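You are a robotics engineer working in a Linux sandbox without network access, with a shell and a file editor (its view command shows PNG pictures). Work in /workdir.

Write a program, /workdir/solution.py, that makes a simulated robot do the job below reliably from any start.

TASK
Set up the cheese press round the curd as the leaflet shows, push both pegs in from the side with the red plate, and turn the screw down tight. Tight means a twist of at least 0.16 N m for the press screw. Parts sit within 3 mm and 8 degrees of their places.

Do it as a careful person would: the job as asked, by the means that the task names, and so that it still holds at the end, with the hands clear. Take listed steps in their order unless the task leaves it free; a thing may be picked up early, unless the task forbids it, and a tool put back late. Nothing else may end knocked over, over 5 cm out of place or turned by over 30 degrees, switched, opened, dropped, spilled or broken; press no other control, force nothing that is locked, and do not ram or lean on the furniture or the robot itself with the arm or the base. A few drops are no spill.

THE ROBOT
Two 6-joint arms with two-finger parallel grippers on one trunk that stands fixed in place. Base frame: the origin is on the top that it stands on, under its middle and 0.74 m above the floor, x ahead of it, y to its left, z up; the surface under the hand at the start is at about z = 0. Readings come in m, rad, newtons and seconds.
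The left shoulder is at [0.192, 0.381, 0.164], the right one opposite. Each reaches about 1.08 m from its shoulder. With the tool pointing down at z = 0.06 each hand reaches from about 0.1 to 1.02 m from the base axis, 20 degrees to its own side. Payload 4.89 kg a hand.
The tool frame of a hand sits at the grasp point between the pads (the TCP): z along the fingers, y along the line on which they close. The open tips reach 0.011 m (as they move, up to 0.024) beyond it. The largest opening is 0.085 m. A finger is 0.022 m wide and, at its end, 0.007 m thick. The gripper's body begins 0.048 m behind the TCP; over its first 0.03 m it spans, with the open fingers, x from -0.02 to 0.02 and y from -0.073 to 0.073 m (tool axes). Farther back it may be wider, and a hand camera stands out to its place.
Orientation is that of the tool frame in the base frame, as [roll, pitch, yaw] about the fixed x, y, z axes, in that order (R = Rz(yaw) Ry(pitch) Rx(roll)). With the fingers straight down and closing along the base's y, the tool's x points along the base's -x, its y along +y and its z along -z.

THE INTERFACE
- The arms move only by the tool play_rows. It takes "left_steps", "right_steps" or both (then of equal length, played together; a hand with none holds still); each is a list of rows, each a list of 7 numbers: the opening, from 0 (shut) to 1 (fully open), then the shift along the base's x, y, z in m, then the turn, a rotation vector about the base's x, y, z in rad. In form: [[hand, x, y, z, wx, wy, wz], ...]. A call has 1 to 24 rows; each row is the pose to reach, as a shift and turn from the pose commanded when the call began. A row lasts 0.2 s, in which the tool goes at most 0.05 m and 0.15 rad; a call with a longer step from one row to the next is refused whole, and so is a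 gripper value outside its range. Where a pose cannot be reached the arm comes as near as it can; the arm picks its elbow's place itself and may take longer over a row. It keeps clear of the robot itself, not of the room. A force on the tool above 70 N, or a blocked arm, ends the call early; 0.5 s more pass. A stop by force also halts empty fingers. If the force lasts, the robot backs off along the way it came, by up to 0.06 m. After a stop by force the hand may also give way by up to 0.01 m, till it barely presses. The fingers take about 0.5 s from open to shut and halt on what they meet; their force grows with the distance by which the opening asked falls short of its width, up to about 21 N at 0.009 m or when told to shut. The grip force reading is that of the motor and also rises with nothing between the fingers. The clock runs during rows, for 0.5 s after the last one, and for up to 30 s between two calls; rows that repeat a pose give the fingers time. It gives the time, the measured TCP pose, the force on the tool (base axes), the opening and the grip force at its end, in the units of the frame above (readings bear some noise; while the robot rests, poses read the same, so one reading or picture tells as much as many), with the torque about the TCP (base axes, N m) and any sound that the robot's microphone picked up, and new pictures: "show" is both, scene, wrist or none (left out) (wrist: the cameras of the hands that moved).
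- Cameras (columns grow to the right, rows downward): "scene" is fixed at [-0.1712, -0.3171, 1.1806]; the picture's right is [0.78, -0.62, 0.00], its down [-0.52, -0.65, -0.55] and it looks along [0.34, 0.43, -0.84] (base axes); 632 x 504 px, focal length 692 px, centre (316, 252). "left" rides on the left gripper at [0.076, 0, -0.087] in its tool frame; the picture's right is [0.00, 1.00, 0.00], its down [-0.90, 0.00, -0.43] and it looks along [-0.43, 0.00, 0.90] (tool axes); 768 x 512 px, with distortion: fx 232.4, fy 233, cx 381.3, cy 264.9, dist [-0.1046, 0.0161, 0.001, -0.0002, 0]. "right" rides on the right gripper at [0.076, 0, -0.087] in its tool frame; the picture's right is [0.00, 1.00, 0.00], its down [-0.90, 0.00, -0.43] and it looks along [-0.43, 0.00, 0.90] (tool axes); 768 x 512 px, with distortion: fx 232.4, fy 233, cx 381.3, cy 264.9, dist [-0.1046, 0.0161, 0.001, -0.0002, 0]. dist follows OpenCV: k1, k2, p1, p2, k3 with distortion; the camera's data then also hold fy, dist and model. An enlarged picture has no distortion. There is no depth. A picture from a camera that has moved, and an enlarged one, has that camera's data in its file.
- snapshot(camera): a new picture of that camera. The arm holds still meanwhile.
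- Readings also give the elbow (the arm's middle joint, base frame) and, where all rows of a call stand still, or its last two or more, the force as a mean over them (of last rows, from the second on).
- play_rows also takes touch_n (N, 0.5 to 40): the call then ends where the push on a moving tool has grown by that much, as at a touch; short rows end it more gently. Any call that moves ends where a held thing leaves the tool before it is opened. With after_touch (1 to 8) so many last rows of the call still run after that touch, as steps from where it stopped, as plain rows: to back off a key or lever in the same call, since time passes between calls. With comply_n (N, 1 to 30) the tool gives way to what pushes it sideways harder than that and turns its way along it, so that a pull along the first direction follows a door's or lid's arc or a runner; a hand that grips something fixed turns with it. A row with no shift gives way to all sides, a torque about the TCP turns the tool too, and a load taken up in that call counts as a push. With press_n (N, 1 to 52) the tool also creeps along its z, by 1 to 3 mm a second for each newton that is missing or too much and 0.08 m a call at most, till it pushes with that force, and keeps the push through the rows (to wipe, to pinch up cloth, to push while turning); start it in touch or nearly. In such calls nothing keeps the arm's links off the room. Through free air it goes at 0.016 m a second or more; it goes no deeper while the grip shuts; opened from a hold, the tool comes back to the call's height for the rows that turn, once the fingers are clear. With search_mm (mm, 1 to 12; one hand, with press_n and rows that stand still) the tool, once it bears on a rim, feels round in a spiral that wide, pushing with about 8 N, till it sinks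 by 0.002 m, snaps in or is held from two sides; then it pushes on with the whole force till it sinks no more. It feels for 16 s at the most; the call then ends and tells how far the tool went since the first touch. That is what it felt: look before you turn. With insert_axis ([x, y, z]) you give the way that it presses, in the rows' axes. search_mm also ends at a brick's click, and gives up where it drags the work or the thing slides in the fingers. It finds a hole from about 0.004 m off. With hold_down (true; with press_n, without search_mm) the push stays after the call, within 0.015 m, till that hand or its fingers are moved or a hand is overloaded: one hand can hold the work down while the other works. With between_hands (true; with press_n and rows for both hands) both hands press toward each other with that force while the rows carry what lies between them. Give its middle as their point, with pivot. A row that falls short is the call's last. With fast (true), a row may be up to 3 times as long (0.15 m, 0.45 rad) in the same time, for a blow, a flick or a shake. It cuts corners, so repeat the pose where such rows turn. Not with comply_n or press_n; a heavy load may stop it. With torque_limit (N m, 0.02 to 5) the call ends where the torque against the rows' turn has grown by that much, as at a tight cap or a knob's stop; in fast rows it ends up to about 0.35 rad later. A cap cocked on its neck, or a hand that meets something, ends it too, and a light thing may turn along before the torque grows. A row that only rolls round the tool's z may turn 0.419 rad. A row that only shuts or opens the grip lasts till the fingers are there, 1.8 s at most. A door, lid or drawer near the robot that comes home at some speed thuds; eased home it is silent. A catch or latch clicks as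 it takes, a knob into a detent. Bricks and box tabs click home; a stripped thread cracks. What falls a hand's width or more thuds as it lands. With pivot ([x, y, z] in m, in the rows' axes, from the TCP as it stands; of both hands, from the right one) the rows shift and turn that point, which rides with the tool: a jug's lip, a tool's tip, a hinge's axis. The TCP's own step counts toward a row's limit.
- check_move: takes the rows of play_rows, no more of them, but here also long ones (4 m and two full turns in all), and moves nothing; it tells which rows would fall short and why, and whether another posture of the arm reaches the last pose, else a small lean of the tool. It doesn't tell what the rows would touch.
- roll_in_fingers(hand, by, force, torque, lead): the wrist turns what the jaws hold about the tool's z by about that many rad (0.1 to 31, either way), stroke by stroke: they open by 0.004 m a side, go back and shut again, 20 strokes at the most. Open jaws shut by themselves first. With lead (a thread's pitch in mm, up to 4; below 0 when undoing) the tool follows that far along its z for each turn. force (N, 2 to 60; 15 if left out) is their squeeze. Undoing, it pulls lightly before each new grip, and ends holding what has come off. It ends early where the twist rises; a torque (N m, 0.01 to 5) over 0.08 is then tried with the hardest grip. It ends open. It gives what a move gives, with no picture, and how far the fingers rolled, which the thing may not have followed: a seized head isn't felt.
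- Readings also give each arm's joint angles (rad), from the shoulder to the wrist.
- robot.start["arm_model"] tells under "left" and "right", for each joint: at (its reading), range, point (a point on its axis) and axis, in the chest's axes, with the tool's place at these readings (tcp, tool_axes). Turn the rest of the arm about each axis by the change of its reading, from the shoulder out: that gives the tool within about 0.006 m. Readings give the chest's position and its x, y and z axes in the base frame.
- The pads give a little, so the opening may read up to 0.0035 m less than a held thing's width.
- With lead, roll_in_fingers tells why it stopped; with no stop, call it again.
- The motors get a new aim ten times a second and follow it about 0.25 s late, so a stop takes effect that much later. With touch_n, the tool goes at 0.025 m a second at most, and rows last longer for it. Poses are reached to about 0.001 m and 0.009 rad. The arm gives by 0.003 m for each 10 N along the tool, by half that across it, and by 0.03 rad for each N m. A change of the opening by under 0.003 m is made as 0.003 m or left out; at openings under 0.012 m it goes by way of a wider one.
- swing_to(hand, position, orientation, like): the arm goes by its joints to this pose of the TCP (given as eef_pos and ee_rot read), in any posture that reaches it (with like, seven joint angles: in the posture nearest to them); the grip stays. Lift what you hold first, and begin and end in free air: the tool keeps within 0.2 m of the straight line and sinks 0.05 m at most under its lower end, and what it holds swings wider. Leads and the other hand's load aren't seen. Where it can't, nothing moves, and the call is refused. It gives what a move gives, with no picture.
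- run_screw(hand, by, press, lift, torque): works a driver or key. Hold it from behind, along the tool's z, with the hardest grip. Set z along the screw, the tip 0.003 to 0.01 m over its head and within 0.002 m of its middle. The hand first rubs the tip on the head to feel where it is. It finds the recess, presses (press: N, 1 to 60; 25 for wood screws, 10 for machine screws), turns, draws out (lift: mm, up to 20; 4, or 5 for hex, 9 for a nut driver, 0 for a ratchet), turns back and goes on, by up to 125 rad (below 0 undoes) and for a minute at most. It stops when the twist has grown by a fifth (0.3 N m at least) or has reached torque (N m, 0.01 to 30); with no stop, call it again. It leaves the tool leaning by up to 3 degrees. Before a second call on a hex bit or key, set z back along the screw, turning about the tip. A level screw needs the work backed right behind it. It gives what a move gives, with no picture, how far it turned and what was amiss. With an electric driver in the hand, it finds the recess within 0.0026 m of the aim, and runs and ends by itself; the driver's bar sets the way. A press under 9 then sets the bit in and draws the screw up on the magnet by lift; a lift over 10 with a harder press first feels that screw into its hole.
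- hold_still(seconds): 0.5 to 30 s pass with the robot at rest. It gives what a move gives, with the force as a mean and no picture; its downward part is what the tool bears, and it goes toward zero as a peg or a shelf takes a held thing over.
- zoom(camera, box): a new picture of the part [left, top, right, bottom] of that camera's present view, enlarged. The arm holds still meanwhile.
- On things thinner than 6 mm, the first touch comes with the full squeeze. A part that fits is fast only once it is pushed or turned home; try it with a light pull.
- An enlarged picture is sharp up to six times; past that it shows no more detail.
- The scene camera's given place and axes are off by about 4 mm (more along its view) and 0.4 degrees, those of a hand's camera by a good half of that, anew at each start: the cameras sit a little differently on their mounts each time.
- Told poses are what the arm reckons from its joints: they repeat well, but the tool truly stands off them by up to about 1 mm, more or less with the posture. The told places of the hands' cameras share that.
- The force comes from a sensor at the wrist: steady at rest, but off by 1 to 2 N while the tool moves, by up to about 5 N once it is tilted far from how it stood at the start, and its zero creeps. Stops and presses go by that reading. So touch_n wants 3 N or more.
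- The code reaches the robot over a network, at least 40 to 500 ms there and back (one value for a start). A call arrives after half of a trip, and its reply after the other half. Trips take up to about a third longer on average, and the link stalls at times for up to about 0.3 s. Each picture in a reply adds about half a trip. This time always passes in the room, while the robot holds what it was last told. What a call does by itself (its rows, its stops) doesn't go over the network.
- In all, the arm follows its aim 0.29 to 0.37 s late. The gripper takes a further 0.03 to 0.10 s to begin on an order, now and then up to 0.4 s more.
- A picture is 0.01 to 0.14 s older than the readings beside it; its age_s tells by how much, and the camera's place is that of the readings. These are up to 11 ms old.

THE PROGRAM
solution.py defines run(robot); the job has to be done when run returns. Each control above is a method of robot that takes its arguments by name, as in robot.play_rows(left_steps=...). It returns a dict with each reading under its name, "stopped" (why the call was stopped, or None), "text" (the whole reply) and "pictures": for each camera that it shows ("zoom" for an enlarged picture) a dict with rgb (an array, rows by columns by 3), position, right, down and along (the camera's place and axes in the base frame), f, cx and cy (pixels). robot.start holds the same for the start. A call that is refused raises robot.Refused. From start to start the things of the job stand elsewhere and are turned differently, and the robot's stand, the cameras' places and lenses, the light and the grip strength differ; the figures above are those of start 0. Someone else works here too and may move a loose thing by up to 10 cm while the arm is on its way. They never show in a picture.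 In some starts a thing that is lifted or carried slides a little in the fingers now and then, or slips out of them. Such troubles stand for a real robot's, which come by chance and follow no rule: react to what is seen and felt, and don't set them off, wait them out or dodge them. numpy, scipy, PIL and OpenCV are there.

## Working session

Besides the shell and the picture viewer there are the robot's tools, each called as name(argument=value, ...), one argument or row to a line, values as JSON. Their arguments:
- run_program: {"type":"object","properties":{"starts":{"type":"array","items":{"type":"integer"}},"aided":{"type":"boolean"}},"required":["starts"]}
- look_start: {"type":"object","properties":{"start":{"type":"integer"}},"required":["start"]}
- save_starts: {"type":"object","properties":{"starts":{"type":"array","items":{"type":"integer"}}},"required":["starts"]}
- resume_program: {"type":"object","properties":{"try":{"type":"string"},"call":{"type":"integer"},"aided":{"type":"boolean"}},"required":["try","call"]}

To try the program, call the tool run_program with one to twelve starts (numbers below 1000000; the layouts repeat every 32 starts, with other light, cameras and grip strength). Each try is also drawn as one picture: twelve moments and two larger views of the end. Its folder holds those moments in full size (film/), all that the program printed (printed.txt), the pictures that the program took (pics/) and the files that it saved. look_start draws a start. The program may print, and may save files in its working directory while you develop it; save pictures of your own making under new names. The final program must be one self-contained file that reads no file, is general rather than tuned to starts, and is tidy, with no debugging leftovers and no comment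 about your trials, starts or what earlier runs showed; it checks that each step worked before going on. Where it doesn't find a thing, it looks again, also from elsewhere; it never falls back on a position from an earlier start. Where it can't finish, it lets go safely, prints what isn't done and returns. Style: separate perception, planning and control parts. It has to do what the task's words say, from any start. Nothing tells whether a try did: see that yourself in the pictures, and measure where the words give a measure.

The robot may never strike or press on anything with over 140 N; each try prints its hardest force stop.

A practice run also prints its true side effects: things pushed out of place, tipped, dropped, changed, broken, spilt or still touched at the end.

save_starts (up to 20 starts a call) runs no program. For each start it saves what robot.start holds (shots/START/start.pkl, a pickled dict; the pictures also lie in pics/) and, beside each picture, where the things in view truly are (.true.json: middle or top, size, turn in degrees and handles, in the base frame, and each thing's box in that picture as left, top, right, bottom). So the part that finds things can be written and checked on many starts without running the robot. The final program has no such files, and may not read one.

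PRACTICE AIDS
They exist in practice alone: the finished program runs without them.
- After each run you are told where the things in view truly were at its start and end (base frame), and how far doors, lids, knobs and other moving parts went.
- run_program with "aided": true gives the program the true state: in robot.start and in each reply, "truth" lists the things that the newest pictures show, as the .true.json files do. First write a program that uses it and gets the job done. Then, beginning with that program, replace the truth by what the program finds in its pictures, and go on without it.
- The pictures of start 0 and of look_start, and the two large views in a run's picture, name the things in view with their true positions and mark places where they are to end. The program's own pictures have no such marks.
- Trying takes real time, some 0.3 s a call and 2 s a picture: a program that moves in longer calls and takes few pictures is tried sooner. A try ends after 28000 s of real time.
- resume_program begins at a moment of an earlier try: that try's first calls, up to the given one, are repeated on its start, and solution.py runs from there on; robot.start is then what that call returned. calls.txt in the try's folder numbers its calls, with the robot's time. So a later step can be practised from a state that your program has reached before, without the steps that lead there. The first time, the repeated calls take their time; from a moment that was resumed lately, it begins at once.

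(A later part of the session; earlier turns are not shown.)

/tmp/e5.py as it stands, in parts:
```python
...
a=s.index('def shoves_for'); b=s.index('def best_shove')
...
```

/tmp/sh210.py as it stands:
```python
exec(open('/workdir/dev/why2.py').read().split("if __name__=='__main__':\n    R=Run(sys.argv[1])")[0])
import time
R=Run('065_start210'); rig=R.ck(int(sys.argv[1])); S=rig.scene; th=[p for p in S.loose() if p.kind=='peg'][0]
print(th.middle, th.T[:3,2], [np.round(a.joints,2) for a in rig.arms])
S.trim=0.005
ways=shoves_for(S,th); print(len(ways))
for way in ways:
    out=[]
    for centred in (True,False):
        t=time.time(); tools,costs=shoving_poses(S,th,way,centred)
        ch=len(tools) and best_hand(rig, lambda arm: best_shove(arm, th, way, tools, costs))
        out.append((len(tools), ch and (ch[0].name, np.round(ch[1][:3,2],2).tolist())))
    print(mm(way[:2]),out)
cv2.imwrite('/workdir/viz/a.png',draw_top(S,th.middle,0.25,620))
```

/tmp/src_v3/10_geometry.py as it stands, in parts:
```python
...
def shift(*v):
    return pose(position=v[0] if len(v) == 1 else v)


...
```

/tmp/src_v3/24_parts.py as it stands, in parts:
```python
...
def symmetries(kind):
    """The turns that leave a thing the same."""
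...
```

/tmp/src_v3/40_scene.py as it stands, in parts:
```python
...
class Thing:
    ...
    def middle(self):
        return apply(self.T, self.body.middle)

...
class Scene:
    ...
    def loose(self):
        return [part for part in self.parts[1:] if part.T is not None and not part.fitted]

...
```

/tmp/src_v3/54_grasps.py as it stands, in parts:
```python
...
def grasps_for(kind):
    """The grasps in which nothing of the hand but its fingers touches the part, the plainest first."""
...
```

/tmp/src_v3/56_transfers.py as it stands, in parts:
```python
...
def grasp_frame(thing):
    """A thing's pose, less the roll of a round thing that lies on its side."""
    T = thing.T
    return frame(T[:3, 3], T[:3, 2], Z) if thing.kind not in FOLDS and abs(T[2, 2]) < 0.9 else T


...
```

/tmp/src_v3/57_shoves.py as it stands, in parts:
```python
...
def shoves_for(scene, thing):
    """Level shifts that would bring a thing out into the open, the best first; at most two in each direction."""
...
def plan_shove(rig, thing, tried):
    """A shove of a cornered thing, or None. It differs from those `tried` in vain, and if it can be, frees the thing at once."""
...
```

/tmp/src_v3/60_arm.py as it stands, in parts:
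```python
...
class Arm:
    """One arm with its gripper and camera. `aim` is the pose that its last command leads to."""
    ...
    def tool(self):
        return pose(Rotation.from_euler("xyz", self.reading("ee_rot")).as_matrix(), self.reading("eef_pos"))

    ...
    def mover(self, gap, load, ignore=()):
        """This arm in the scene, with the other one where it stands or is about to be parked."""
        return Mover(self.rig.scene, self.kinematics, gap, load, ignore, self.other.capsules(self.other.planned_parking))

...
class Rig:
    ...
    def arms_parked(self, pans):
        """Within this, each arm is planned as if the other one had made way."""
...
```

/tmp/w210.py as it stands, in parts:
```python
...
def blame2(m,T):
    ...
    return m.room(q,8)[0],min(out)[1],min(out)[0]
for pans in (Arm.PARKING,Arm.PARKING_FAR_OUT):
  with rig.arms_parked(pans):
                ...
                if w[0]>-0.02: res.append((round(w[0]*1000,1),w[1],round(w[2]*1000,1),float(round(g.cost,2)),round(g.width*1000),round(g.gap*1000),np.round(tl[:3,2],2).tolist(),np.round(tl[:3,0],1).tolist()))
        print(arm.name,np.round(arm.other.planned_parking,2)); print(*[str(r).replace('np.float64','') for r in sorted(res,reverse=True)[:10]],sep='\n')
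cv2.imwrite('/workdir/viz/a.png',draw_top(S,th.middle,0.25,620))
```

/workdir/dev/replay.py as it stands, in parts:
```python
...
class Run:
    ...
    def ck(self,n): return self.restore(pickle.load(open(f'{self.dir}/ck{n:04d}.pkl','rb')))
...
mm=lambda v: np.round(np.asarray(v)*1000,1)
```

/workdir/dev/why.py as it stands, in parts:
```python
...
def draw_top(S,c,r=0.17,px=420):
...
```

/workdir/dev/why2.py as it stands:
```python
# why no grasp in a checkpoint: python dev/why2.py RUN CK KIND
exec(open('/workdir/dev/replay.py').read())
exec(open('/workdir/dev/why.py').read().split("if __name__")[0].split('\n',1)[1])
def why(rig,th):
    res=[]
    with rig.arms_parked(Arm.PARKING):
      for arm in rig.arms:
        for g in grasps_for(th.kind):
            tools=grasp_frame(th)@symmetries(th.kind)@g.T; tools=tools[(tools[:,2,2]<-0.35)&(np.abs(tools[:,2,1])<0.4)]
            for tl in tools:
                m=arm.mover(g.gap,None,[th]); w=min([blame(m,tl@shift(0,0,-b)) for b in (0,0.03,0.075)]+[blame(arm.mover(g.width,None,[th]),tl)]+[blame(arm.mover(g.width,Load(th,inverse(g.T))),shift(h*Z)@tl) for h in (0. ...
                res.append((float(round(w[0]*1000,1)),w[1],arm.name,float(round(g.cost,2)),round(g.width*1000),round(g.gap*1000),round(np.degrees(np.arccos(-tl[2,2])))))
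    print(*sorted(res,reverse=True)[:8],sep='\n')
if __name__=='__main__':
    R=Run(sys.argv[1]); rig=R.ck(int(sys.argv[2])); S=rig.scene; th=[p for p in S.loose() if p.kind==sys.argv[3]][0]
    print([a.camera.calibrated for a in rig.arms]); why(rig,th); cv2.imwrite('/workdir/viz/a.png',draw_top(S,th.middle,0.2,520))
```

View /workdir/viz/a.png

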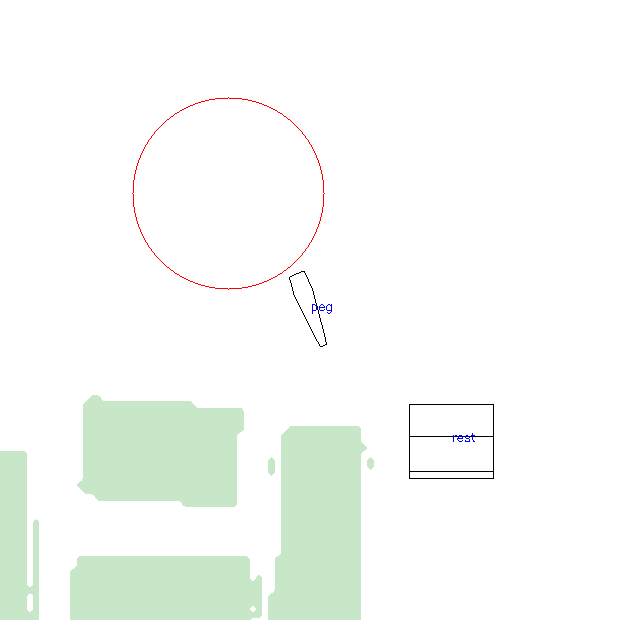

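```bash
cd /workdir && time python /tmp/sh210.py 381; python /tmp/w210.py 381; grep -n "SHORT\|TEXT" runs/065_start210/log.txt | head
```

```text
[ 0.15210547 -0.33415078  0.00682429] [-0.99294725 -0.04934175  0.10780143] [array([ 1.22,  0.58,  1.39,  2.05,  1.44, -1.62]), array([-2.15, -0.15,  1.72,  1.57,  1.57,  0.  ])]
56
[30.   1.5] [(250, ('right', [0.03, -0.64, -0.77])), (250, ('right', [0.03, -0.64, -0.77]))]
[15.   0.7] [(250, ('right', [0.03, -0.64, -0.77])), (250, ('right', [0.03, -0.64, -0.77]))]
[14.8  2.7] [(250, ('left', [0.06, -0.3, -0.95])), (250, ('right', [-0.14, -0.66, -0.74]))]
[29.5  5.4] [(250, ('left', [0.06, -0.3, -0.95])), (250, ('right', [-0.14, -0.66, -0.74]))]
[15.  -1.2] [(250, ('right', [-0.05, -0.64, -0.77])), (250, ('right', [-0.05, -0.64, -0.77]))]
[29.9 -2.4] [(250, ('right', [-0.05, -0.64, -0.77])), (250, ('right', [-0.05, -0.64, -0.77]))]
[14.3  4.6] [(250, None), (250, ('left', [0.51, -0.47, -0.72]))]
[13.6  6.4] [(250, None), (250, ('left', [-0.18, -0.23, -0.96]))]
[28.6  9.2] [(250, None), (250, ('left', [-0.11, -0.51, -0.85]))]
[14.7 -3.2] [(250, ('right', [-0.35, -0.39, -0.85])), (250, ('right', [-0.14, -0.63, -0.77]))]
[12.6  8.1] [(250, None), (250, ('left', [-0.06, -0.39, -0.92]))]
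[29.3 -6.3] [(250, ('right', [-0.14, -0.63, -0.77])), (250, ('right', [-0.14, -0.63, -0.77]))]
[11.4  9.7] [(250, None), (250, None)]
[14.1 -5. ] [(250, ('left', [0.53, -0.44, -0.73])), (250, ('right', [-0.22, -0.61, -0.77]))]
[27.1 12.8] [(250, None), (250, ('left', [-0.18, -0.23, -0.96]))]
[10.1 11.1] [(250, None), (250, None)]
[ 8.5 12.3] [(250, None), (250, None)]
[ 6.8 13.3] [(250, None), (250, None)]
[25.2 16.3] [(250, None), (250, ('left', [-0.06, -0.39, -0.92]))]
[ 28.3 -10.1] [(250, ('left', [0.53, -0.44, -0.73])), (250, ('right', [-0.22, -0.61, -0.77]))]
[ 5.  14.1] [(250, None), (250, ('left', [-0.21, -0.2, -0.96]))]
[ 3.2 14.7] [(250, None), (250, ('left', [-0.35, -0.19, -0.92]))]
[ 1.2 15. ] [(250, None), (250, ('right', [-0.64, 0.05, -0.77]))]
[22.9 19.4] [(250, None), (250, None)]
[ 26.7 -13.7] [(250, ('right', [-0.29, -0.57, -0.77])), (250, ('right', [-0.29, -0.57, -0.77]))]
[20.1 22.2] [(250, None), (250, None)]
[17.1 24.7] [(250, None), (250, None)]
[ 24.7 -17.1] [(250, ('right', [-0.06, -0.69, -0.72])), (250, ('right', [-0.37, -0.53, -0.77]))]
[13.7 26.7] [(250, None), (250, None)]
[10.1 28.3] [(250, None), (250, ('left', [-0.21, -0.2, -0.96]))]
[ 6.3 29.3] [(250, None), (250, ('left', [-0.35, -0.19, -0.92]))]
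[ 2.4 29.9] [(250, None), (250, ('left', [-0.32, -0.23, -0.92]))]
[ 22.2 -20.1] [(250, ('right', [-0.15, -0.68, -0.72])), (250, ('right', [-0.43, -0.48, -0.77]))]
[-12.8  27.1] [(155, ('left', [0.11, -0.23, -0.97])), (250, ('left', [0.11, -0.23, -0.97]))]
[ 44.5 -22.8] [(250, ('right', [0.03, -0.69, -0.72])), (250, ('right', [-0.29, -0.57, -0.77]))]
[-1.5 30. ] [(250, ('left', [-0.29, -0.27, -0.92])), (250, ('left', [-0.44, -0.28, -0.85]))]
[-9.2 28.6] [(156, ('left', [0.08, -0.25, -0.97])), (250, ('left', [0.08, -0.25, -0.97]))]
[-5.4 29.5] [(250, ('left', [-0.14, -0.02, -0.99])), (250, ('right', [-0.4, -0.34, -0.85]))]
[ 41.1 -28.4] [(250, ('right', [-0.06, -0.69, -0.72])), (250, ('right', [-0.37, -0.53, -0.77]))]
[-37.1  33.6] [(137, ('right', [-0.32, -0.35, -0.88])), (250, ('right', [-0.32, -0.35, -0.88]))]
[-32.4  38.1] [(143, ('right', [-0.36, -0.3, -0.88])), (250, ('right', [-0.36, -0.3, -0.88]))]
[ 37.1 -33.6] [(250, ('right', [-0.15, -0.68, -0.72])), (250, ('right', [-0.43, -0.48, -0.77]))]
[-27.1  42. ] [(146, ('left', [0.14, -0.22, -0.97])), (250, ('right', [-0.39, -0.25, -0.88]))]
[-66.7  34.2] [(132, ('right', [-0.21, -0.42, -0.88])), (250, ('right', [-0.21, -0.42, -0.88]))]
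[-21.4  45.2] [(155, ('left', [0.11, -0.23, -0.97])), (250, ('left', [0.11, -0.23, -0.97]))]
[-15.3  47.6] [(156, ('left', [0.08, -0.25, -0.97])), (250, ('left', [0.08, -0.25, -0.97]))]
[-61.7  42.6] [(131, ('right', [-0.27, -0.39, -0.88])), (250, ('right', [-0.27, -0.39, -0.88]))]
[-9.  49.2] [(250, ('left', [-0.14, -0.02, -0.99])), (250, ('right', [-0.4, -0.34, -0.85]))]
[-2.5 49.9] [(250, ('right', [-0.64, -0.03, -0.77])), (250, ('right', [-0.64, -0.03, -0.77]))]
[-103.6   37. ] [(129, ('right', [-0.22, -0.61, -0.77])), (250, ('right', [-0.22, -0.61, -0.77]))]
[-55.6  50.3] [(137, ('right', [-0.32, -0.35, -0.88])), (250, ('right', [-0.32, -0.35, -0.88]))]
[-97.9  50.2] [(132, ('right', [-0.21, -0.42, -0.88])), (250, ('right', [-0.21, -0.42, -0.88]))]
[-48.6  57.2] [(143, ('right', [-0.36, -0.3, -0.88])), (250, ('right', [-0.36, -0.3, -0.88]))]
[-40.7  63. ] [(146, ('left', [0.14, -0.22, -0.97])), (250, ('right', [-0.39, -0.25, -0.88]))]
[-90.5  62.5] [(131, ('right', [-0.27, -0.39, -0.88])), (250, ('right', [-0.27, -0.39, -0.88]))]
[ 48.6 -57.2] [(250, ('right', [-0.24, -0.65, -0.72])), (250, ('right', [-0.49, -0.42, -0.77]))]
[ 0.15210547 -0.33415078  0.00682429] [-0.99294725 -0.04934175  0.10780143] [array([0.0598, 0.42  , 0.1641]), array([ 0.0598, -0.42  ,  0.1641])]
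left [-1.   -0.15  1.72  1.57  1.57  0.  ]
((-18.2), 'cap9#218', (-50.2), 5.15, 61, 65, [0.07, -0.7, -0.71], [-0.1, 0.7, -0.7])
((-18.2), 'cap9#218', (-50.2), 4.15, 61, 68, [0.07, -0.7, -0.71], [-0.1, 0.7, -0.7])
((-18.2), 'cap9#218', (-50.2), 3.65, 61, 79, [0.07, -0.7, -0.71], [-0.1, 0.7, -0.7])
right [-1.   -0.15  1.72  1.57  1.57  0.  ]
((1.8), 'cap7#7', (-15.6), 3.65, 61, 79, [0.07, -0.7, -0.71], [0.1, -0.7, 0.7])
((1.8), 'cap7#15', (-15.6), 3.65, 61, 79, [0.07, -0.7, -0.71], [-0.1, 0.7, -0.7])
((-3.6), 'cap7#7', (-14.6), 3.65, 61, 79, [0.1, -0.86, -0.51], [0.1, -0.5, 0.9])
((-8.1), 'cap7#7', (-12.7), 4.15, 61, 68, [0.07, -0.7, -0.71], [0.1, -0.7, 0.7])
((-8.1), 'cap7#15', (-12.7), 4.15, 61, 68, [0.07, -0.7, -0.71], [-0.1, 0.7, -0.7])
((-8.2), 'floor#3', (-8.2), 3.94, 8, 12, [-0.5, -0.26, -0.82], [-0.9, 0.1, 0.5])
((-11.1), 'floor#3', (-11.1), 2.94, 8, 15, [-0.5, -0.26, -0.82], [-0.9, 0.1, 0.5])
((-12.4), 'floor#7', (-12.4), 5.15, 61, 65, [0.07, -0.7, -0.71], [-0.1, 0.7, -0.7])
((-12.4), 'floor#15', (-12.4), 5.15, 61, 65, [0.07, -0.7, -0.71], [0.1, -0.7, 0.7])
((-14.6), 'scene#218', (-14.6), 2.2, 16, 20, [-0.71, -0.23, -0.67], [-0.7, 0.1, 0.7])
left [-2.15 -0.15  1.72  1.57  1.57  0.  ]
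((1.8), 'cap9#193', (-13.1), 4.3, 8, 12, [-0.11, -0.01, -0.99], [1.0, 0.0, -0.1])
((1.8), 'cap7#7', (-15.6), 3.65, 61, 79, [0.07, -0.7, -0.71], [0.1, -0.7, 0.7])
((1.8), 'cap7#15', (-15.6), 3.65, 61, 79, [0.07, -0.7, -0.71], [-0.1, 0.7, -0.7])
((1.8), 'cap7#137', (-16.5), 3.65, 61, 79, [0.02, -0.26, -0.97], [-0.1, 1.0, -0.3])
((1.7), 'cap9#193', (-13.4), 3.3, 8, 15, [-0.11, -0.01, -0.99], [1.0, 0.0, -0.1])
((1.6), 'cap9#193', (-14.6), 2.8, 8, 26, [-0.11, -0.01, -0.99], [1.0, 0.0, -0.1])
((1.5), 'cap7#189', (-20.4), 4.8, 16, 20, [-0.09, -0.26, -0.96], [1.0, 0.0, -0.1])
((1.4), 'cap7#189', (-21.2), 3.8, 16, 23, [-0.09, -0.26, -0.96], [1.0, 0.0, -0.1])
((1.3), 'cap7#137', (-22.4), 3.0, 61, 79, [0.02, -0.26, -0.97], [-0.1, 1.0, -0.3])
((1.2), 'cap9#193', (-19.4), 4.3, 8, 12, [-0.11, -0.01, -0.99], [1.0, 0.0, -0.1])
right [-1.9  -0.45  1.85  1.4   1.57  0.  ]
((1.8), 'cap7#7', (-15.6), 3.65, 61, 79, [0.07, -0.7, -0.71], [0.1, -0.7, 0.7])
((1.8), 'cap7#15', (-15.6), 3.65, 61, 79, [0.07, -0.7, -0.71], [-0.1, 0.7, -0.7])
((-3.6), 'cap7#7', (-14.6), 3.65, 61, 79, [0.1, -0.86, -0.51], [0.1, -0.5, 0.9])
((-8.1), 'cap7#7', (-12.7), 4.15, 61, 68, [0.07, -0.7, -0.71], [0.1, -0.7, 0.7])
((-8.1), 'cap7#15', (-12.7), 4.15, 61, 68, [0.07, -0.7, -0.71], [-0.1, 0.7, -0.7])
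((-8.2), 'floor#3', (-8.2), 3.94, 8, 12, [-0.5, -0.26, -0.82], [-0.9, 0.1, 0.5])
((-11.1), 'floor#3', (-11.1), 2.94, 8, 15, [-0.5, -0.26, -0.82], [-0.9, 0.1, 0.5])
((-12.4), 'floor#7', (-12.4), 5.15, 61, 65, [0.07, -0.7, -0.71], [-0.1, 0.7, -0.7])
((-12.4), 'floor#15', (-12.4), 5.15, 61, 65, [0.07, -0.7, -0.71], [0.1, -0.7, 0.7])
((-14.6), 'scene#218', (-14.6), 2.2, 16, 20, [-0.71, -0.23, -0.67], [-0.7, 0.1, 0.7])
224:[380 850s c299]   TEXT arm would meet the other arm; short by 0.003 m and 0.017 rad) right_eef_pos: [-0.0637, -0.8533, 0.3418] right_ee_rot: [3.14, 0.002
225:[380 855s c299]   SHORT [ 1.5  1.7 15. ] [ 1.24  0.62  1.38  2.1   1.43 -1.82]
229:[389 896s c319]   TEXT  would meet the robot's body; short by 0.016 m and 0.0 rad) right_eef_pos: [-0.0624, -0.8535, 0.3421] right_ee_rot: [3.14, 0.002, 
230:[389 897s c319]   SHORT [ 2.6  5.5 22.9] [1.23 0.6  1.56 2.38 1.39 1.31]
245:[424 1025s c363]   TEXT arm would meet the other arm; short by 0.007 m and 0.0 rad) right_eef_pos: [-0.0631, -0.8534, 0.3415] right_ee_rot: [-3.14, 0.002,
246:[424 1026s c363]   SHORT [ 3.8  0.8 30.1] [ 1.22  0.76  1.18  1.94  1.46 -1.55]
250:[430 1049s c381]   TEXT arm would meet the other arm; short by 0.011 m and 0.0 rad) right_eef_pos: [-0.0631, -0.8534, 0.3415] right_ee_rot: [-3.14, 0.002,
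251:[430 1051s c381]   SHORT [ 3.9  1.5 33.6] [ 1.22  0.75  1.18  1.93  1.46 -1.57]
255:[436 1073s c397]   TEXT arm would meet the other arm; short by 0.013 m and 0.0 rad) right_eef_pos: [-0.0631, -0.8534, 0.3415] right_ee_rot: [-3.14, 0.002,
256:[436 1074s c397]   SHORT [ 3.8  1.5 36.8] [ 1.22  0.75  1.18  1.93  1.46 -1.56]
real	2m9.013s
user	2m45.074s
sys	0m1.377s
```

```bash
cd /workdir && cat > /tmp/sh210b.py <<'EOF'
exec(open('/workdir/dev/why2.py').read().split("if __name__=='__main__':\n    R=Run(sys.argv[1])")[0])
import time
R=Run('065_start210'); rig=R.ck(343); S=rig.scene
for p in S.loose(): print(p.kind, np.round(p.middle,4), np.round(p.T[:3,2],2))
th=min([p for p in S.loose() if p.kind=='peg'],key=lambda p:p.middle[1]); T=th.T.copy()
rig=R.ck(367); th.T=T
print([a.camera.calibrated for a in rig.arms],[np.round(a.joints,2) for a in rig.arms])
S.trim=0.005
ways=shoves_for(S,th); print(len(ways))
t=time.time(); sh=plan_shove(rig,th,[]); print(time.time()-t, sh and (sh.arm.name, mm(sh.way), np.round(sh.tool[:3,2],2)))
cv2.imwrite('/workdir/viz/a.png',draw_top(S,th.middle,0.25,620))
EOF
python /tmp/sh210b.py; sed -n 186,226p runs/065_start210/log.txt
```

```text
peg [ 0.1444 -0.2351  0.0059] [ 0.52 -0.85  0.11]
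peg [ 0.1515 -0.3357  0.0037] [-0.99 -0.05  0.11]
screw [0.4573 0.0251 0.016 ] [-0.02  0.97  0.25]
[True, True] [array([-1.  , -0.15,  1.72,  1.57,  1.57, -0.  ]), array([0.65, 0.19, 1.51, 1.42, 1.35, 0.65])]
56
12.57876467704773 None
[333 703s c218]     relocate_press True
[336 710s c218]     held beam 0.91 d[ 0.1 -0.   0.2] r[-3. -0. -5.] e[-0.5 -0.4  0.8]
[336 710s c219]     refit base 0.89 v2 d[ 0.6 -0.  -0. ] r7 e[-1.  -1.1 -0.6]
[339 719s c219]     go touch 4 -> True off[0.4 0.6 6.8] F[0.1 0.  2.7] gap 36.1
[339 719s c219]   pushed beam [-0.1  0.7  3.4]
[343 724s c219]     refit beam 0.93 v1 d[-0.  -0.   0.1] r2 e[-0.5 -0.5  0.1]
[343 724s c219]   seat beam True [-0.   0.7  2.2]
[343 724s c220] == peg peg right cost 2.52 g0.35 w16/34 tilt 26 side 1 at [ 0.144 -0.235  0.006] park -1.0
[346 734s c221]     refit peg 0.96 v1 d[0.8 0.1 0.6] r8 e[0.2 0.  0.4]
[348 735s c221]     refit peg 0.96 v1 d[0.1 0.1 0.2] r2 e[0.3 0.1 0.7]
[350 739s c221]     go touch 5 -> False off[ 0.1 -0.1  0.1] F[-0.2  1.3 -2.4] gap 33.6
[351 741s c221]     grip gap 15.6 f28.0
[354 744s c221]     held peg 0.93 d[ 0.2 -0.2  0.1] r[-1. -9.  9.] e[ 0.5 -0.7  0.2]
[357 749s c222]     held peg 0.95 d[ 0.  -0.2  0.3] r[  1. -13.   1.] e[-0.5 -0.  -0.2]
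[357 749s c222]     refit beam 0.59 v2 d[0. 0. 0.] r0 e[-0.8 -1.1  0.1]
[357 749s c222]     refit base 0.85 v2 d[0.5 0.8 0.4] r2 e[-0.5 -0.3 -0.2]
[357 749s c222]     refit post 0.89 v2 d[-0.1  0.2 -0. ] r23 e[-0.2  0.   0.9]
[357 749s c223]     refit beam 0.54 v2 d[-1.2  0.  -0. ] r4 e[-1.5 -0.2  0.4]
[360 752s c223]     held peg 0.96 d[ 0.3 -0.1 -0.1] r[ -1. -15.   8.] e[-0.5 -0.1  0.8]
[360 752s c223]     refit beam 0.75 v2 d[ 0.5 -0.   0. ] r1 e[-1.1 -0.3  0.5]
[360 752s c223]     refit post 0.80 v2 d[-0.8 -0.2 -0. ] r32 e[-1.1 -0.2  0.8]
[360 752s c223]     refit beam 0.73 v2 d[-0.  0.  0.] r1 e[-1.1 -0.3  0.5]
[362 759s c223]     go touch 5 -> False off[-0.2  0.2 -0.3] F[-0.6 -0.5  0.8] gap 15.6
[362 759s c223]   pushed peg [-0.8  0.3  2.1]
[366 764s c223]     refit peg 0.93 v1 d[-0.5  0.  -0.9] r9 e[-0.6  0.1  0.2]
[366 764s c223]   seat peg True [-0.4  1.2  7.4]
[367 764s c224]     refit post 0.80 v1 d[ 0.5 -0.2  0. ] r20 e[-0.6 -0.4  0.8]
[367 764s c224]     refit beam 0.90 v1 d[ 0.4  0.  -0. ] r0 e[-0.7 -0.3  0.5]
[367 764s c224]     refit peg 0.92 v1 d[ 0.  -0.  -0.1] r1 e[-0.6  0.1  0.1]
[367 764s c224]   peg gap -0.1
[367 764s c236] == peg None
[367 764s c249] == peg None
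[367 764s c276] == peg None
[367 764s c276] TROUBLE no way was found to take the peg where it lay
[367 764s c276] -- look_again [ 0.151 -0.336  0.004]
[376 818s c278]     refit rest 0.66 v3 d[0.1 0.4 1.4] r5 
[376 818s c278] |     found | peg 0.92 [ 0.15 -0.33]
[376 818s c298] == peg peg left cost 6.77 g1.60 w16/34 tilt 10 side None at [ 0.152 -0.334  0.007] park -2.1
[380 850s c299]   TEXT arm would meet the other arm; short by 0.003 m and 0.017 rad) right_eef_pos: [-0.0637, -0.8533, 0.3418] right_ee_rot: [3.14, 0.002
[380 855s c299]   SHORT [ 1.5  1.7 15. ] [ 1.24  0.62  1.38  2.1   1.43 -1.82]
[381 857s c299] TROUBLE the left arm found no free route
```

```bash
cd /workdir && cat > /tmp/w210c.py <<'EOF'
exec(open('/tmp/w210.py').read().split("for pans in")[0])
for pans in (Arm.PARKING_FAR_OUT,):
  with rig.arms_parked(pans):
    for arm in rig.arms:
        print(arm.name)
        for g in grasps_for('peg'):
            if g.width>0.02 or not (0.02<g.gap<0.028): continue
            tools=grasp_frame(th)@symmetries(th.kind)@g.T; tools=tools[(tools[:,2,2]<-0.35)&(np.abs(tools[:,2,1])<0.1)]
            for tl in tools:
                if tl[0,2]>0.0: continue
                m=arm.mover(g.gap,None,[th]); w=[blame2(m,tl@shift(0,0,-b)) for b in (0,0.03,0.075)]
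                print(round(g.cost,2),round(g.width*1000),round(g.T[2,3]*1000),np.round(tl[:3,2],2).tolist(),np.round(tl[:3,0],1).tolist(),[(round(x[0]*1000,1),x[1],round(x[2]*1000,1)) for x in w].__repr__().replace('np.float64',''))
EOF
python /tmp/w210c.py 381; cat src/40_scene.py | sed -n 1,316p
```

```text
[ 0.15210547 -0.33415078  0.00682429] [-0.99294725 -0.04934175  0.10780143] [array([0.0598, 0.42  , 0.1641]), array([ 0.0598, -0.42  ,  0.1641])]
left
0.5 16 57 [-0.11, -0.01, -0.99] [-1.0, -0.0, 0.1] [((-24.8), 'cap8#220', (-50.8)), ((-24.7), 'cap8#220', (-50.7)), ((-17.5), 'cap8#220', (-43.5))]
0.85 16 50 [-0.44, -0.02, -0.9] [-0.9, -0.0, 0.4] [((-9.4), 'cap8#220', (-35.4)), ((-1.2), 'cap8#220', (-27.2)), ((2.5), 'cap8#220', (-4.7))]
1.2 16 42 [-0.72, -0.04, -0.69] [-0.7, -0.0, 0.7] [((-22.5), 'scene#218', (-22.5)), ((-15.3), 'scene#218', (-15.3)), ((24.2), 'scene#218', (24.2))]
1.3 16 57 [-0.11, -0.01, -0.99] [1.0, 0.0, -0.1] [((-2.7), 'cap7#190', (-33.0)), ((-1.1), 'cap9#193', (-31.4)), ((-4.3), 'cap9#193', (-36.3))]
1.65 16 50 [-0.44, -0.02, -0.9] [0.9, 0.0, -0.4] [((-22.2), 'scene#221', (-22.2)), ((0.9), 'cap7#3', (-8.9)), ((2.6), 'cap9#193', (-4.1))]
2.0 16 42 [-0.72, -0.04, -0.69] [0.7, 0.0, -0.7] [((-34.5), 'scene#221', (-34.5)), ((-25.3), 'scene#221', (-25.3)), ((-12.8), 'scene#221', (-12.8))]
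2.0 8 30 [-0.11, -0.01, -0.99] [-1.0, -0.0, 0.1] [((-19.3), 'cap8#220', (-45.3)), ((-18.1), 'cap8#220', (-44.1)), ((-10.0), 'cap8#220', (-36.0))]
2.0 8 19 [-0.11, -0.01, -0.99] [-1.0, -0.0, 0.1] [((-14.6), 'cap8#220', (-40.6)), ((-13.0), 'cap8#220', (-39.0)), ((-5.2), 'cap8#220', (-31.2))]
2.44 8 21 [-0.52, -0.03, -0.86] [-0.9, -0.0, 0.5] [((-8.7), 'cap9#220', (-15.7)), ((2.4), 'cap9#220', (-6.8)), ((20.0), 'cap9#220', (17.0))]
2.44 8 10 [-0.52, -0.03, -0.86] [-0.9, -0.0, 0.5] [((-10.5), 'scene#218', (-10.5)), ((2.9), 'cap9#220', (-0.8)), ((25.5), 'cap9#220', (22.5))]
2.79 8 15 [-0.78, -0.04, -0.63] [-0.6, -0.0, 0.8] [((-30.2), 'scene#216', (-30.2)), ((-12.8), 'scene#216', (-12.8)), ((2.8), 'scene#218', (2.8))]
2.79 8 4 [-0.78, -0.04, -0.63] [-0.6, -0.0, 0.8] [((-33.1), 'scene#216', (-33.1)), ((-10.8), 'scene#216', (-10.8)), ((-0.4), 'scene#100', (-0.4))]
2.8 8 30 [-0.11, -0.01, -0.99] [1.0, 0.0, -0.1] [((1.4), 'cap9#-1', (-14.3)), ((1.4), 'cap9#193', (-17.5)), ((1.0), 'cap9#193', (-20.8))]
2.8 8 19 [-0.11, -0.01, -0.99] [1.0, 0.0, -0.1] [((2.2), 'cap9#-1', (-8.2)), ((2.0), 'cap9#193', (-11.1)), ((1.6), 'cap9#193', (-14.6))]
3.0 16 55 [-0.11, -0.01, -0.99] [-1.0, -0.0, 0.1] [((-24.7), 'cap8#220', (-50.7)), ((-24.5), 'cap8#220', (-50.5)), ((-16.2), 'cap8#220', (-42.2))]
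3.24 8 21 [-0.52, -0.03, -0.86] [0.9, 0.0, -0.5] [((-20.9), 'scene#220', (-20.9)), ((-1.4), 'scene#220', (-1.4)), ((22.9), 'cap9#193', (19.9))]
3.24 8 10 [-0.52, -0.03, -0.86] [0.9, 0.0, -0.5] [((-14.7), 'scene#220', (-14.7)), ((0.8), 'scene#221', (0.8)), ((18.9), 'scene#221', (18.9))]
3.59 8 15 [-0.78, -0.04, -0.63] [0.6, 0.0, -0.8] [((-50.2), 'floor#221', (-50.2)), ((-34.5), 'scene#221', (-34.5)), ((-22.2), 'scene#221', (-22.2))]
3.59 8 4 [-0.78, -0.04, -0.63] [0.6, 0.0, -0.8] [((-59.7), 'floor#220', (-59.7)), ((-34.5), 'scene#221', (-34.5)), ((-17.9), 'scene#221', (-17.9))]
3.8 16 55 [-0.11, -0.01, -0.99] [1.0, 0.0, -0.1] [((-1.6), 'cap7#190', (-30.7)), ((-0.0), 'cap9#193', (-31.3)), ((-2.6), 'cap9#193', (-34.6))]
right
0.5 16 57 [-0.11, -0.01, -0.99] [-1.0, -0.0, 0.1] [(-1000, 'ik', 0), (-1000, 'ik', 0), (-1000, 'ik', 0)]
0.85 16 50 [-0.44, -0.02, -0.9] [-0.9, -0.0, 0.4] [(-1000, 'ik', 0), ((-53.5), 'cap8#220', (-27.2)), ((-13.3), 'cap8#220', (-4.7))]
1.2 16 42 [-0.72, -0.04, -0.69] [-0.7, -0.0, 0.7] [((-22.5), 'scene#218', (-22.5)), ((-15.3), 'scene#218', (-15.3)), ((24.2), 'scene#218', (24.2))]
1.3 16 57 [-0.11, -0.01, -0.99] [1.0, 0.0, -0.1] [(-1000, 'ik', 0), (-1000, 'ik', 0), (-1000, 'ik', 0)]
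1.65 16 50 [-0.44, -0.02, -0.9] [0.9, 0.0, -0.4] [(-1000, 'ik', 0), ((-18.0), 'cap7#3', (-8.9)), ((1.6), 'cap7#3', (8.7))]
2.0 16 42 [-0.72, -0.04, -0.69] [0.7, 0.0, -0.7] [((-34.5), 'scene#221', (-34.5)), ((-25.3), 'scene#221', (-25.3)), (-1000, 'ik', 0)]
2.0 8 30 [-0.11, -0.01, -0.99] [-1.0, -0.0, 0.1] [(-1000, 'ik', 0), (-1000, 'ik', 0), (-1000, 'ik', 0)]
2.0 8 19 [-0.11, -0.01, -0.99] [-1.0, -0.0, 0.1] [(-1000, 'ik', 0), (-1000, 'ik', 0), ((-48.8), 'cap8#220', (-31.2))]
2.44 8 21 [-0.52, -0.03, -0.86] [-0.9, -0.0, 0.5] [((-28.7), 'scene#218', (-8.7)), ((-10.6), 'cap8#220', (5.2)), ((3.3), 'cap8#220', (31.0))]
2.44 8 10 [-0.52, -0.03, -0.86] [-0.9, -0.0, 0.5] [((-17.1), 'scene#218', (-10.5)), ((0.1), 'cap8#220', (14.4)), ((13.2), 'scene#100', (29.1))]
2.79 8 15 [-0.78, -0.04, -0.63] [-0.6, -0.0, 0.8] [((-30.2), 'scene#216', (-30.2)), ((-12.8), 'scene#216', (-12.8)), ((2.8), 'scene#218', (2.8))]
2.79 8 4 [-0.78, -0.04, -0.63] [-0.6, -0.0, 0.8] [((-33.1), 'scene#216', (-33.1)), ((-10.8), 'scene#216', (-10.8)), ((-0.4), 'scene#100', (-0.4))]
2.8 8 30 [-0.11, -0.01, -0.99] [1.0, 0.0, -0.1] [(-1000, 'ik', 0), (-1000, 'ik', 0), (-1000, 'ik', 0)]
2.8 8 19 [-0.11, -0.01, -0.99] [1.0, 0.0, -0.1] [(-1000, 'ik', 0), (-1000, 'ik', 0), ((-27.2), 'cap8#218', (3.9))]
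3.0 16 55 [-0.11, -0.01, -0.99] [-1.0, -0.0, 0.1] [(-1000, 'ik', 0), (-1000, 'ik', 0), (-1000, 'ik', 0)]
3.24 8 21 [-0.52, -0.03, -0.86] [0.9, 0.0, -0.5] [((-20.9), 'scene#220', (-20.9)), ((-1.4), 'scene#220', (-1.4)), ((25.4), 'scene#221', (25.4))]
3.24 8 10 [-0.52, -0.03, -0.86] [0.9, 0.0, -0.5] [((-14.7), 'scene#220', (-14.7)), ((0.8), 'scene#221', (0.8)), ((18.9), 'scene#221', (18.9))]
3.59 8 15 [-0.78, -0.04, -0.63] [0.6, 0.0, -0.8] [(-1000, 'ik', 0), (-1000, 'ik', 0), (-1000, 'ik', 0)]
3.59 8 4 [-0.78, -0.04, -0.63] [0.6, 0.0, -0.8] [(-1000, 'ik', 0), (-1000, 'ik', 0), (-1000, 'ik', 0)]
3.8 16 55 [-0.11, -0.01, -0.99] [1.0, 0.0, -0.1] [(-1000, 'ik', 0), (-1000, 'ik', 0), (-1000, 'ik', 0)]
# ======================================================================================
# Perception: what is known of the table
# ======================================================================================

OPEN_PADS = Body([Block((-0.011, 0.04255, -0.027), (0.011, 0.04915, 0.0104), place=turn(Z, a)) for a in (0, np.pi)],
                 spacing=1.5 * MM)


class Thing:
    """A thing of a known kind. T is its pose, or None while it is in a hand or its whereabouts are unknown.

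    A part that sits in the press is `fitted`; `side` then tells the two posts and the two pegs apart."""

    def __init__(self, kind):
        self.kind, self.body = kind, BODIES[kind]
        self.T, self.held, self.fitted, self.side = None, False, False, 0

    @property
    def middle(self):
        return apply(self.T, self.body.middle)

    @property
    def corners(self):
        return corners_of(self.body, self.T)


class Scene:
    """The kit's parts, the other known things, and a map of whatever else stands on the table.

    When a part can't be had otherwise, `trim` is taken off the mapped things, which are drawn some millimetres too large,
    and at the last `brush` off the known ones, so that the fingers may just brush them."""

    LOW, HIGH, CELL = np.array([-0.1, -0.95, 0.0]), np.array([0.7, 0.9, 0.4]), 0.005

    # The wall beyond the table, the table's length, and the edge of the open door as seen from the table's left end.
    WALL, LENGTH, DOOR = 0.715, 1.92, frame((-0.06, 0.1, 0), Z, (0.369, 0.929, 0))

    def __init__(self, bases):
        self.parts = [Thing(kind) for kind in KIT]
        self.bystanders = [Thing(kind) for kind in BYSTANDERS]
        self.base = self.parts[0]
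        self.bases, self.stand = bases, stand_capsules(bases)
        self.left_edge = 0.45
        self.heights = self.clutter = None
        self.trim = self.brush = 0.0

    def known(self, ignore=()):
        return [thing for thing in self.parts + self.bystanders if thing.T is not None and thing not in ignore]

    def scenery(self, ignore=()):
        return [(thing.body, thing.T) for thing in self.known(ignore)]

    def of_kind(self, *kinds):
        return [thing for thing in self.parts + self.bystanders if thing.kind in kinds]

    def missing(self):
        return [part for part in self.parts if part.T is None and not part.held]

    def loose(self):
        return [part for part in self.parts[1:] if part.T is not None and not part.fitted]

    def fitted(self, kind, side=0):
        return next((part for part in self.parts if part.fitted and part.kind == kind and part.side == side), None)

    def press(self):
        return [self.base] + [part for part in self.parts if part.fitted]

    def move_press(self, T):
        """Puts the base at a new pose, together with all that sits on it."""
        change = T @ inverse(self.base.T)
        for part in self.press():
            part.T = change @ part.T

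    def distance_to_room(self, points):
        """How far points are from the walls, the curtain at the table's right end, and the door and its handle at its left."""
        x, y, z = points.T
        along, behind, _ = apply(inverse(shift(self.left_edge * Y) @ self.DOOR), points).T
        right = y - self.left_edge + self.LENGTH
        curtain, door = beyond(x + 0.08, right - 0.17), beyond(-along - 0.025, -behind - 0.01)
        return np.min([self.WALL - x, right, curtain, door, beyond(0.03 - along, -behind - 0.075, z - 0.3)], 0)

    def distance(self, points, within, ignore=()):
        """How far points are from all things and from the room; a lower bound beyond `within`."""
        flat = points.reshape(-1, 3)
        within = np.broadcast_to(within, points.shape[:-1]).ravel()
        free = self.distance_to_room(flat)
        low = np.flatnonzero(flat[:, 2] < 0.29 + within)
        if self.clutter is not None:
            cells = (flat[low] - self.LOW) / self.CELL
            free[low] = np.minimum(free[low], ndimage.map_coordinates(self.clutter, cells.T, order=1, mode="nearest") + self.trim)
        for thing in self.known(ignore):
            offset = flat[low] - thing.middle
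            near = low[np.einsum("ij,ij->i", offset, offset) < (thing.body.radius + within[low]) ** 2]
            if len(near):
                depth = thing.body.depth(apply(inverse(thing.T), flat[near]), within[near])
                free[near] = np.minimum(free[near], depth + self.brush)
        return free.reshape(points.shape[:-1])

    # ---- finding things anew

    def bears(self, sighting):
        """Whether a thing so seen would be within the room and lie on the table or against something."""
        points = apply(sighting.T, skin_of(sighting.kind)[0])
        flat = points[:, 2].min() < 5 * MM and not leans(sighting.kind, sighting.T)
        return self.distance_to_room(points).min() > -0.015 and (flat or self.distance(points, 0.02).min() < 8 * MM)

    def lowered(self, kind, T):
        """The pose at which a thing, lowered from some way over the pose T, meets the table or another thing."""
        heights = np.arange(0.09, -0.06, -2 * MM)
        points = apply(T, skin_of(kind)[0][::3]) + heights[:, None, None] * Z
        blocked = np.minimum(self.distance(points, 2 * MM), points[..., 2]).min(1) < -MM
        return shift(heights[max(np.argmax(np.append(blocked, True)) - 1, 0)] * Z) @ T

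    def find_at(self, thing, poses, views):
        """Looks for a missing thing at and about some poses, where its colours may not set it off from its neighbours."""
        kind, scenery = thing.kind, self.scenery()
        near = nearest_views(views, kind, poses[0], scenery, 4)
        if len(near) > 1:
            sightings = [settle(kind, T, near, scenery, give=30) for T in poses]
            best = best_of([Sighting(kind, None)] + [s for s in sightings if s.score > DOUBTFUL and self.bears(s)
                                                     and all(overlap(s, other) < 0.1 for other in self.known())])
            thing.T = best.T

    def find(self, things, views, least, low=LOW, high=HIGH, propped=None):
        """Looks in the views for those of the things whose whereabouts are unknown."""
        things = [thing for thing in things if thing.T is None and not thing.held]
        kinds = [thing.kind for thing in things]
        for sighting in find_things(views, kinds, self.known(), low[:2], high[:2], least, propped) if things else ():
            next(thing for thing in things if thing.kind == sighting.kind and thing.T is None).T = sighting.T

    def take_stock(self, views):
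        """Finds all things in views of the whole table: first the plainest, which serve to align the cameras."""
        for thing in self.known():
            thing.T = None
        self.find(self.of_kind("base", "hoop", "dish", "drainer", "holder", "saucer"), views, 0.58)
        landmarks = {thing: resting_guess(thing.kind, thing.T) for thing in self.known()}
        if len(landmarks) > 2:
            fit_edges(list(landmarks.values()), views, (), (5 * MM, 2.5 * MM, 1.5 * MM), list({view.camera for view in views}))
        for thing, guess in landmarks.items():
            thing.T = guess.T
        self.find(self.of_kind("leaflet", "beam", "base"), views, 0.55)
        for least in (0.65, 0.52):
            self.find(self.parts + self.bystanders, views, least)
        self.map_rest(views)

    def face_base(self, views):
        """Turns the base's pose so that the red plate is on its -y side; tells whether the views leave no doubt of that."""
        poses = [self.base.T, self.base.T @ turn(Z, np.pi)]
        red = [red_plate_seen(T, views, self.scenery([self.base])) for T in poses]
        self.base.T = poses[int(np.argmax(red))]
        return max(red) > 0.6 + 4 * min(red)

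    def map_rest(self, views):
        """Maps the table's left edge and all that is not among the known things."""
        self.left_edge, heights = map_table(views, self.known(), self.LOW[:2], self.HIGH[:2], self.CELL)
        self.set_clutter(heights, self.known())

    def footprint(self, thing):
        """A mask of the table's cells that a thing covers."""
        covered = np.zeros(np.round((self.HIGH - self.LOW)[:2] / self.CELL).astype(int), np.uint8)
        cells = np.round((apply(thing.T, skin_of(thing.kind)[0]) - self.LOW) / self.CELL).astype(np.int32)
        return cv2.fillConvexPoly(covered, cv2.convexHull(cells[:, [1, 0]].copy()), 1) > 0

    def set_clutter(self, heights, explained):
        """Takes heights over the table's cells as obstacles, except at the things that explain them."""
        covered = np.any([heights < 0] + [self.footprint(thing) for thing in explained], 0)
        self.heights = np.where(ndimage.binary_dilation(covered, iterations=3), 0, heights)
        levels = np.arange(0, self.HIGH[2], self.CELL, np.float32)
        squared = np.ones((*heights.shape, len(levels)), np.float32)
        for z in levels[levels < self.heights.max()]:
            beside = (ndimage.distance_transform_edt(self.heights <= z) * self.CELL).astype(np.float32)
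            np.minimum(squared, beside[..., None] ** 2 + np.maximum(levels - z, 0) ** 2, out=squared)
        self.clutter = np.sqrt(squared) - self.CELL / 2

    # ---- keeping known things up to date

    def refit(self, thing, views, spread=0.01, give=1.0, load=(), least=DOUBTFUL):
        """Fits a thing from its last pose, keeps the result if it is believable, and gives its score."""
        give *= 6 if leans(thing.kind, thing.T) and not thing.fitted else 1
        scenery = self.scenery([thing]) + list(load)

        def tried(poses):
            return [settle(thing.kind, T, views, scenery, spread, give) for T in poses]

        sighting = track(thing.kind, thing.T, views, scenery, spread, give)
        if thing.kind in ("peg", "screw") and thing.fitted:
            sighting = unless_bettered(sighting, tried(thing.T @ shift(k * 0.005 * Z) for k in range(-5, 5) if k))
        if thing.kind == "screw":
            sighting = unless_bettered(sighting, tried(sighting.T @ tipped(degrees, Z) for degrees in (15, 30, 45)))
        score = max(sighting.score, sighting.support - 0.3)
        if score > least:
            if thing is self.base:
                self.move_press(sighting.T)
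            thing.T = sighting.T
        return score

    def relocate(self, thing, views):
        """Looks for a loose thing at and near its last pose; tells whether it was found."""
        scenery, middle = self.scenery([thing]), thing.middle[:2]
        best = best_of([polish(settle(thing.kind, thing.T, views, scenery), views, scenery)]
                       + find_things(views, [thing.kind], self.known([thing]), middle - 0.25, middle + 0.25, 0.65))
        if best.score > DOUBTFUL:
            thing.T = best.T
        return best.score > DOUBTFUL

    def press_stands(self, views, load=()):
        """Whether the views plainly show the press at its last pose: by its beam if that is on, or else by its base."""
        beam = self.fitted("beam")
        return (beam is not None and self.refit(beam, views, 0.0015, 0.5, load, SURE) > SURE
                or self.refit(self.base, views, 0.003, load=load, least=0.85) > 0.85)

    def relocate_press(self, views, load=()):
        """Looks for the base, with all that sits on it, at and near its last pose; tells whether it was found."""
        last, others = self.base.T, self.known(self.press())
        riders = [(part.body, inverse(last) @ part.T) for part in self.press()[1:]]
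        layers = Layers(views, [unexplained(view, others) for view in views], last[:2, 3] - 0.3, last[:2, 3] + 0.3)

        def fit(T, *spreads):
            for spread in spreads:
                scenery = self.scenery(self.press()) + list(load) + [(body, T @ rider) for body, rider in riders]
                sighting = track("base", T, views, scenery, spread)
                T = sighting.T
            return sighting

        starts = [T if T[:3, 0] @ last[:3, 0] > 0 else T @ turn(Z, np.pi)
                  for _, T, *_ in candidates(layers, "base", rests_of("base")[0], 4)]
        best = unless_bettered(fit(last, 0.003), [fit(T, 0.01, 0.003) for T in [last] + starts])
        if best.score > DOUBTFUL:
            self.move_press(best.T)
        return best.score > DOUBTFUL

    def calibrate(self, camera, carrier, views):
        """Fits a camera's mount to views of the base and of the open pads; tells whether the result is sound."""
        before = camera.correction
        base = resting_guess("base", self.base.T)
        pads = Guess(OPEN_PADS, np.eye(4), [0.4 * MM, 0.1 * MM, 0.5 * MM, 0.002, 0.002, 0.002], np.eye(4), carrier)
        fit_edges([base, pads], views, self.scenery([self.base]), (6 * MM, 3 * MM, 1.5 * MM, MM, 0.6 * MM), [camera])
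        if base.support < SURE:
            camera.correction = before
            return False
        self.move_press(base.T)
        camera.calibrated = True
        return True

    def showing(self, thing, views, low, high):
        """The views that show a thing best, if there are several and it lies within a region."""
        near = nearest_views(views, thing.kind, thing.T, self.scenery([thing]), 4)
        return near if len(near) > 1 and np.all((thing.middle > low) & (thing.middle < high)) else []

    def colour_seen(self, thing, views):
        return colour_match(thing.kind, thing.T, views, self.scenery([thing]))

    def check_seated(self, part, views):
        """Books a fitted part as loose if it is plainly seen off its place.

        The drainer may ride on the ring in the dish; it shows little of its colour there, and is told by its edges alone."""
        scenery = self.scenery([part])
        if part.kind == "drainer":
            starts = [part.T] + [shift(apply(turn(Z, k * np.pi / 3), [0.008, 0, 2 * MM])) @ part.T for k in range(6)]
            best = max((settle("drainer", T, views, scenery, 0.004, 5) for T in starts), key=lambda sighting: sighting.support)
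            plain = best.support > max(0.72, settle("drainer", part.T, views, scenery, 0.5 * MM, 0.5).support + 0.1)
        else:
            best = track(part.kind, part.T, views, scenery, 0.006, 3)
            plain = best.score > 0.65
        if plain and np.linalg.norm((apply(best.T, part.body.middle) - part.middle) * [1, 1, 0.4]) > 2 * MM:
            part.T, part.fitted = best.T, False

    def holds_curd(self, thing):
        """Whether a thing is the drainer with the curd in it, which hides too much of it for its colour to tell."""
        curd, = self.of_kind("curd")
        return thing.kind == "drainer" and curd.T is not None and np.linalg.norm(curd.middle - thing.middle) < 0.025

    def review_press(self, views, low, high):
        """Follows the base if it has moved, and books those of its parts that have left their places as loose or missing."""
        near = self.showing(self.base, views, low, high)
        if near and not self.press_stands(near):
            self.relocate_press(views)
        top = self.press()[-1]
        exposed = self.of_kind("drainer", "curd") if top.kind == "curd" else [top]
        for part in self.press()[:0:-1]:
            near, scenery = self.showing(part, views, low, high), self.scenery([part])
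            if not near or part.kind in ("drainer", "curd", "follower") and part not in exposed + self.press()[-1:]:
                continue
            if part.kind in ("beam", "peg", "screw"):
                self.refit(part, near, 0.002, 3 if part.kind == "screw" else 0.5)
            elif part in exposed:
                self.check_seated(part, near)
            if self.colour_seen(part, near) < 0.25 and track(part.kind, part.T, near, scenery, MM).support < 0.45:
                part.T, part.fitted = None, False
        top.fitted = all(part.fitted for part in exposed)

    def rest_on_base(self, part):
        """Lifts a loose part onto the base's top if it seems to reach a little into that."""
        sunk = BASE_TOP - lowest_point(part.kind, inverse(self.base.T) @ part.T)
        if 0 < sunk < 3.5 * MM and overlap(part, self.base) > 0:
            part.T = shift(sunk * Z) @ part.T

    def review(self, views, low=LOW, high=HIGH):
        """Brings up to date what fresh views show of a region: things may have been moved, knocked or dropped."""
        self.review_press([view for view in views if view.camera.calibrated] or views, low, high)
        doubted = {}
        for thing in self.known(self.press()):
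            near = self.showing(thing, views, low, high)
            if near and not self.holds_curd(thing) and self.refit(thing, near) < 0.6:
                doubted[thing] = thing.T if self.colour_seen(thing, near) > 0.5 else None
                thing.T = None
        for least, propped in ((0.65, None), (0.6, self.bears), (0.52, None)):
            self.find(self.missing() + [thing for thing in doubted if thing in self.bystanders], views, least, low, high, propped)
        for thing, T in doubted.items():
            if thing.T is None and T is not None and all(overlap(Sighting(thing.kind, T), o) < 0.1 for o in self.known()):
                thing.T = T
        for part in self.loose():
            self.rest_on_base(part)
        if self.heights is not None:
            mapped = [thing for thing in self.known() if np.mean(self.heights[self.footprint(thing)] > 0) > 0.5]
            self.set_clutter(self.heights, mapped)
```

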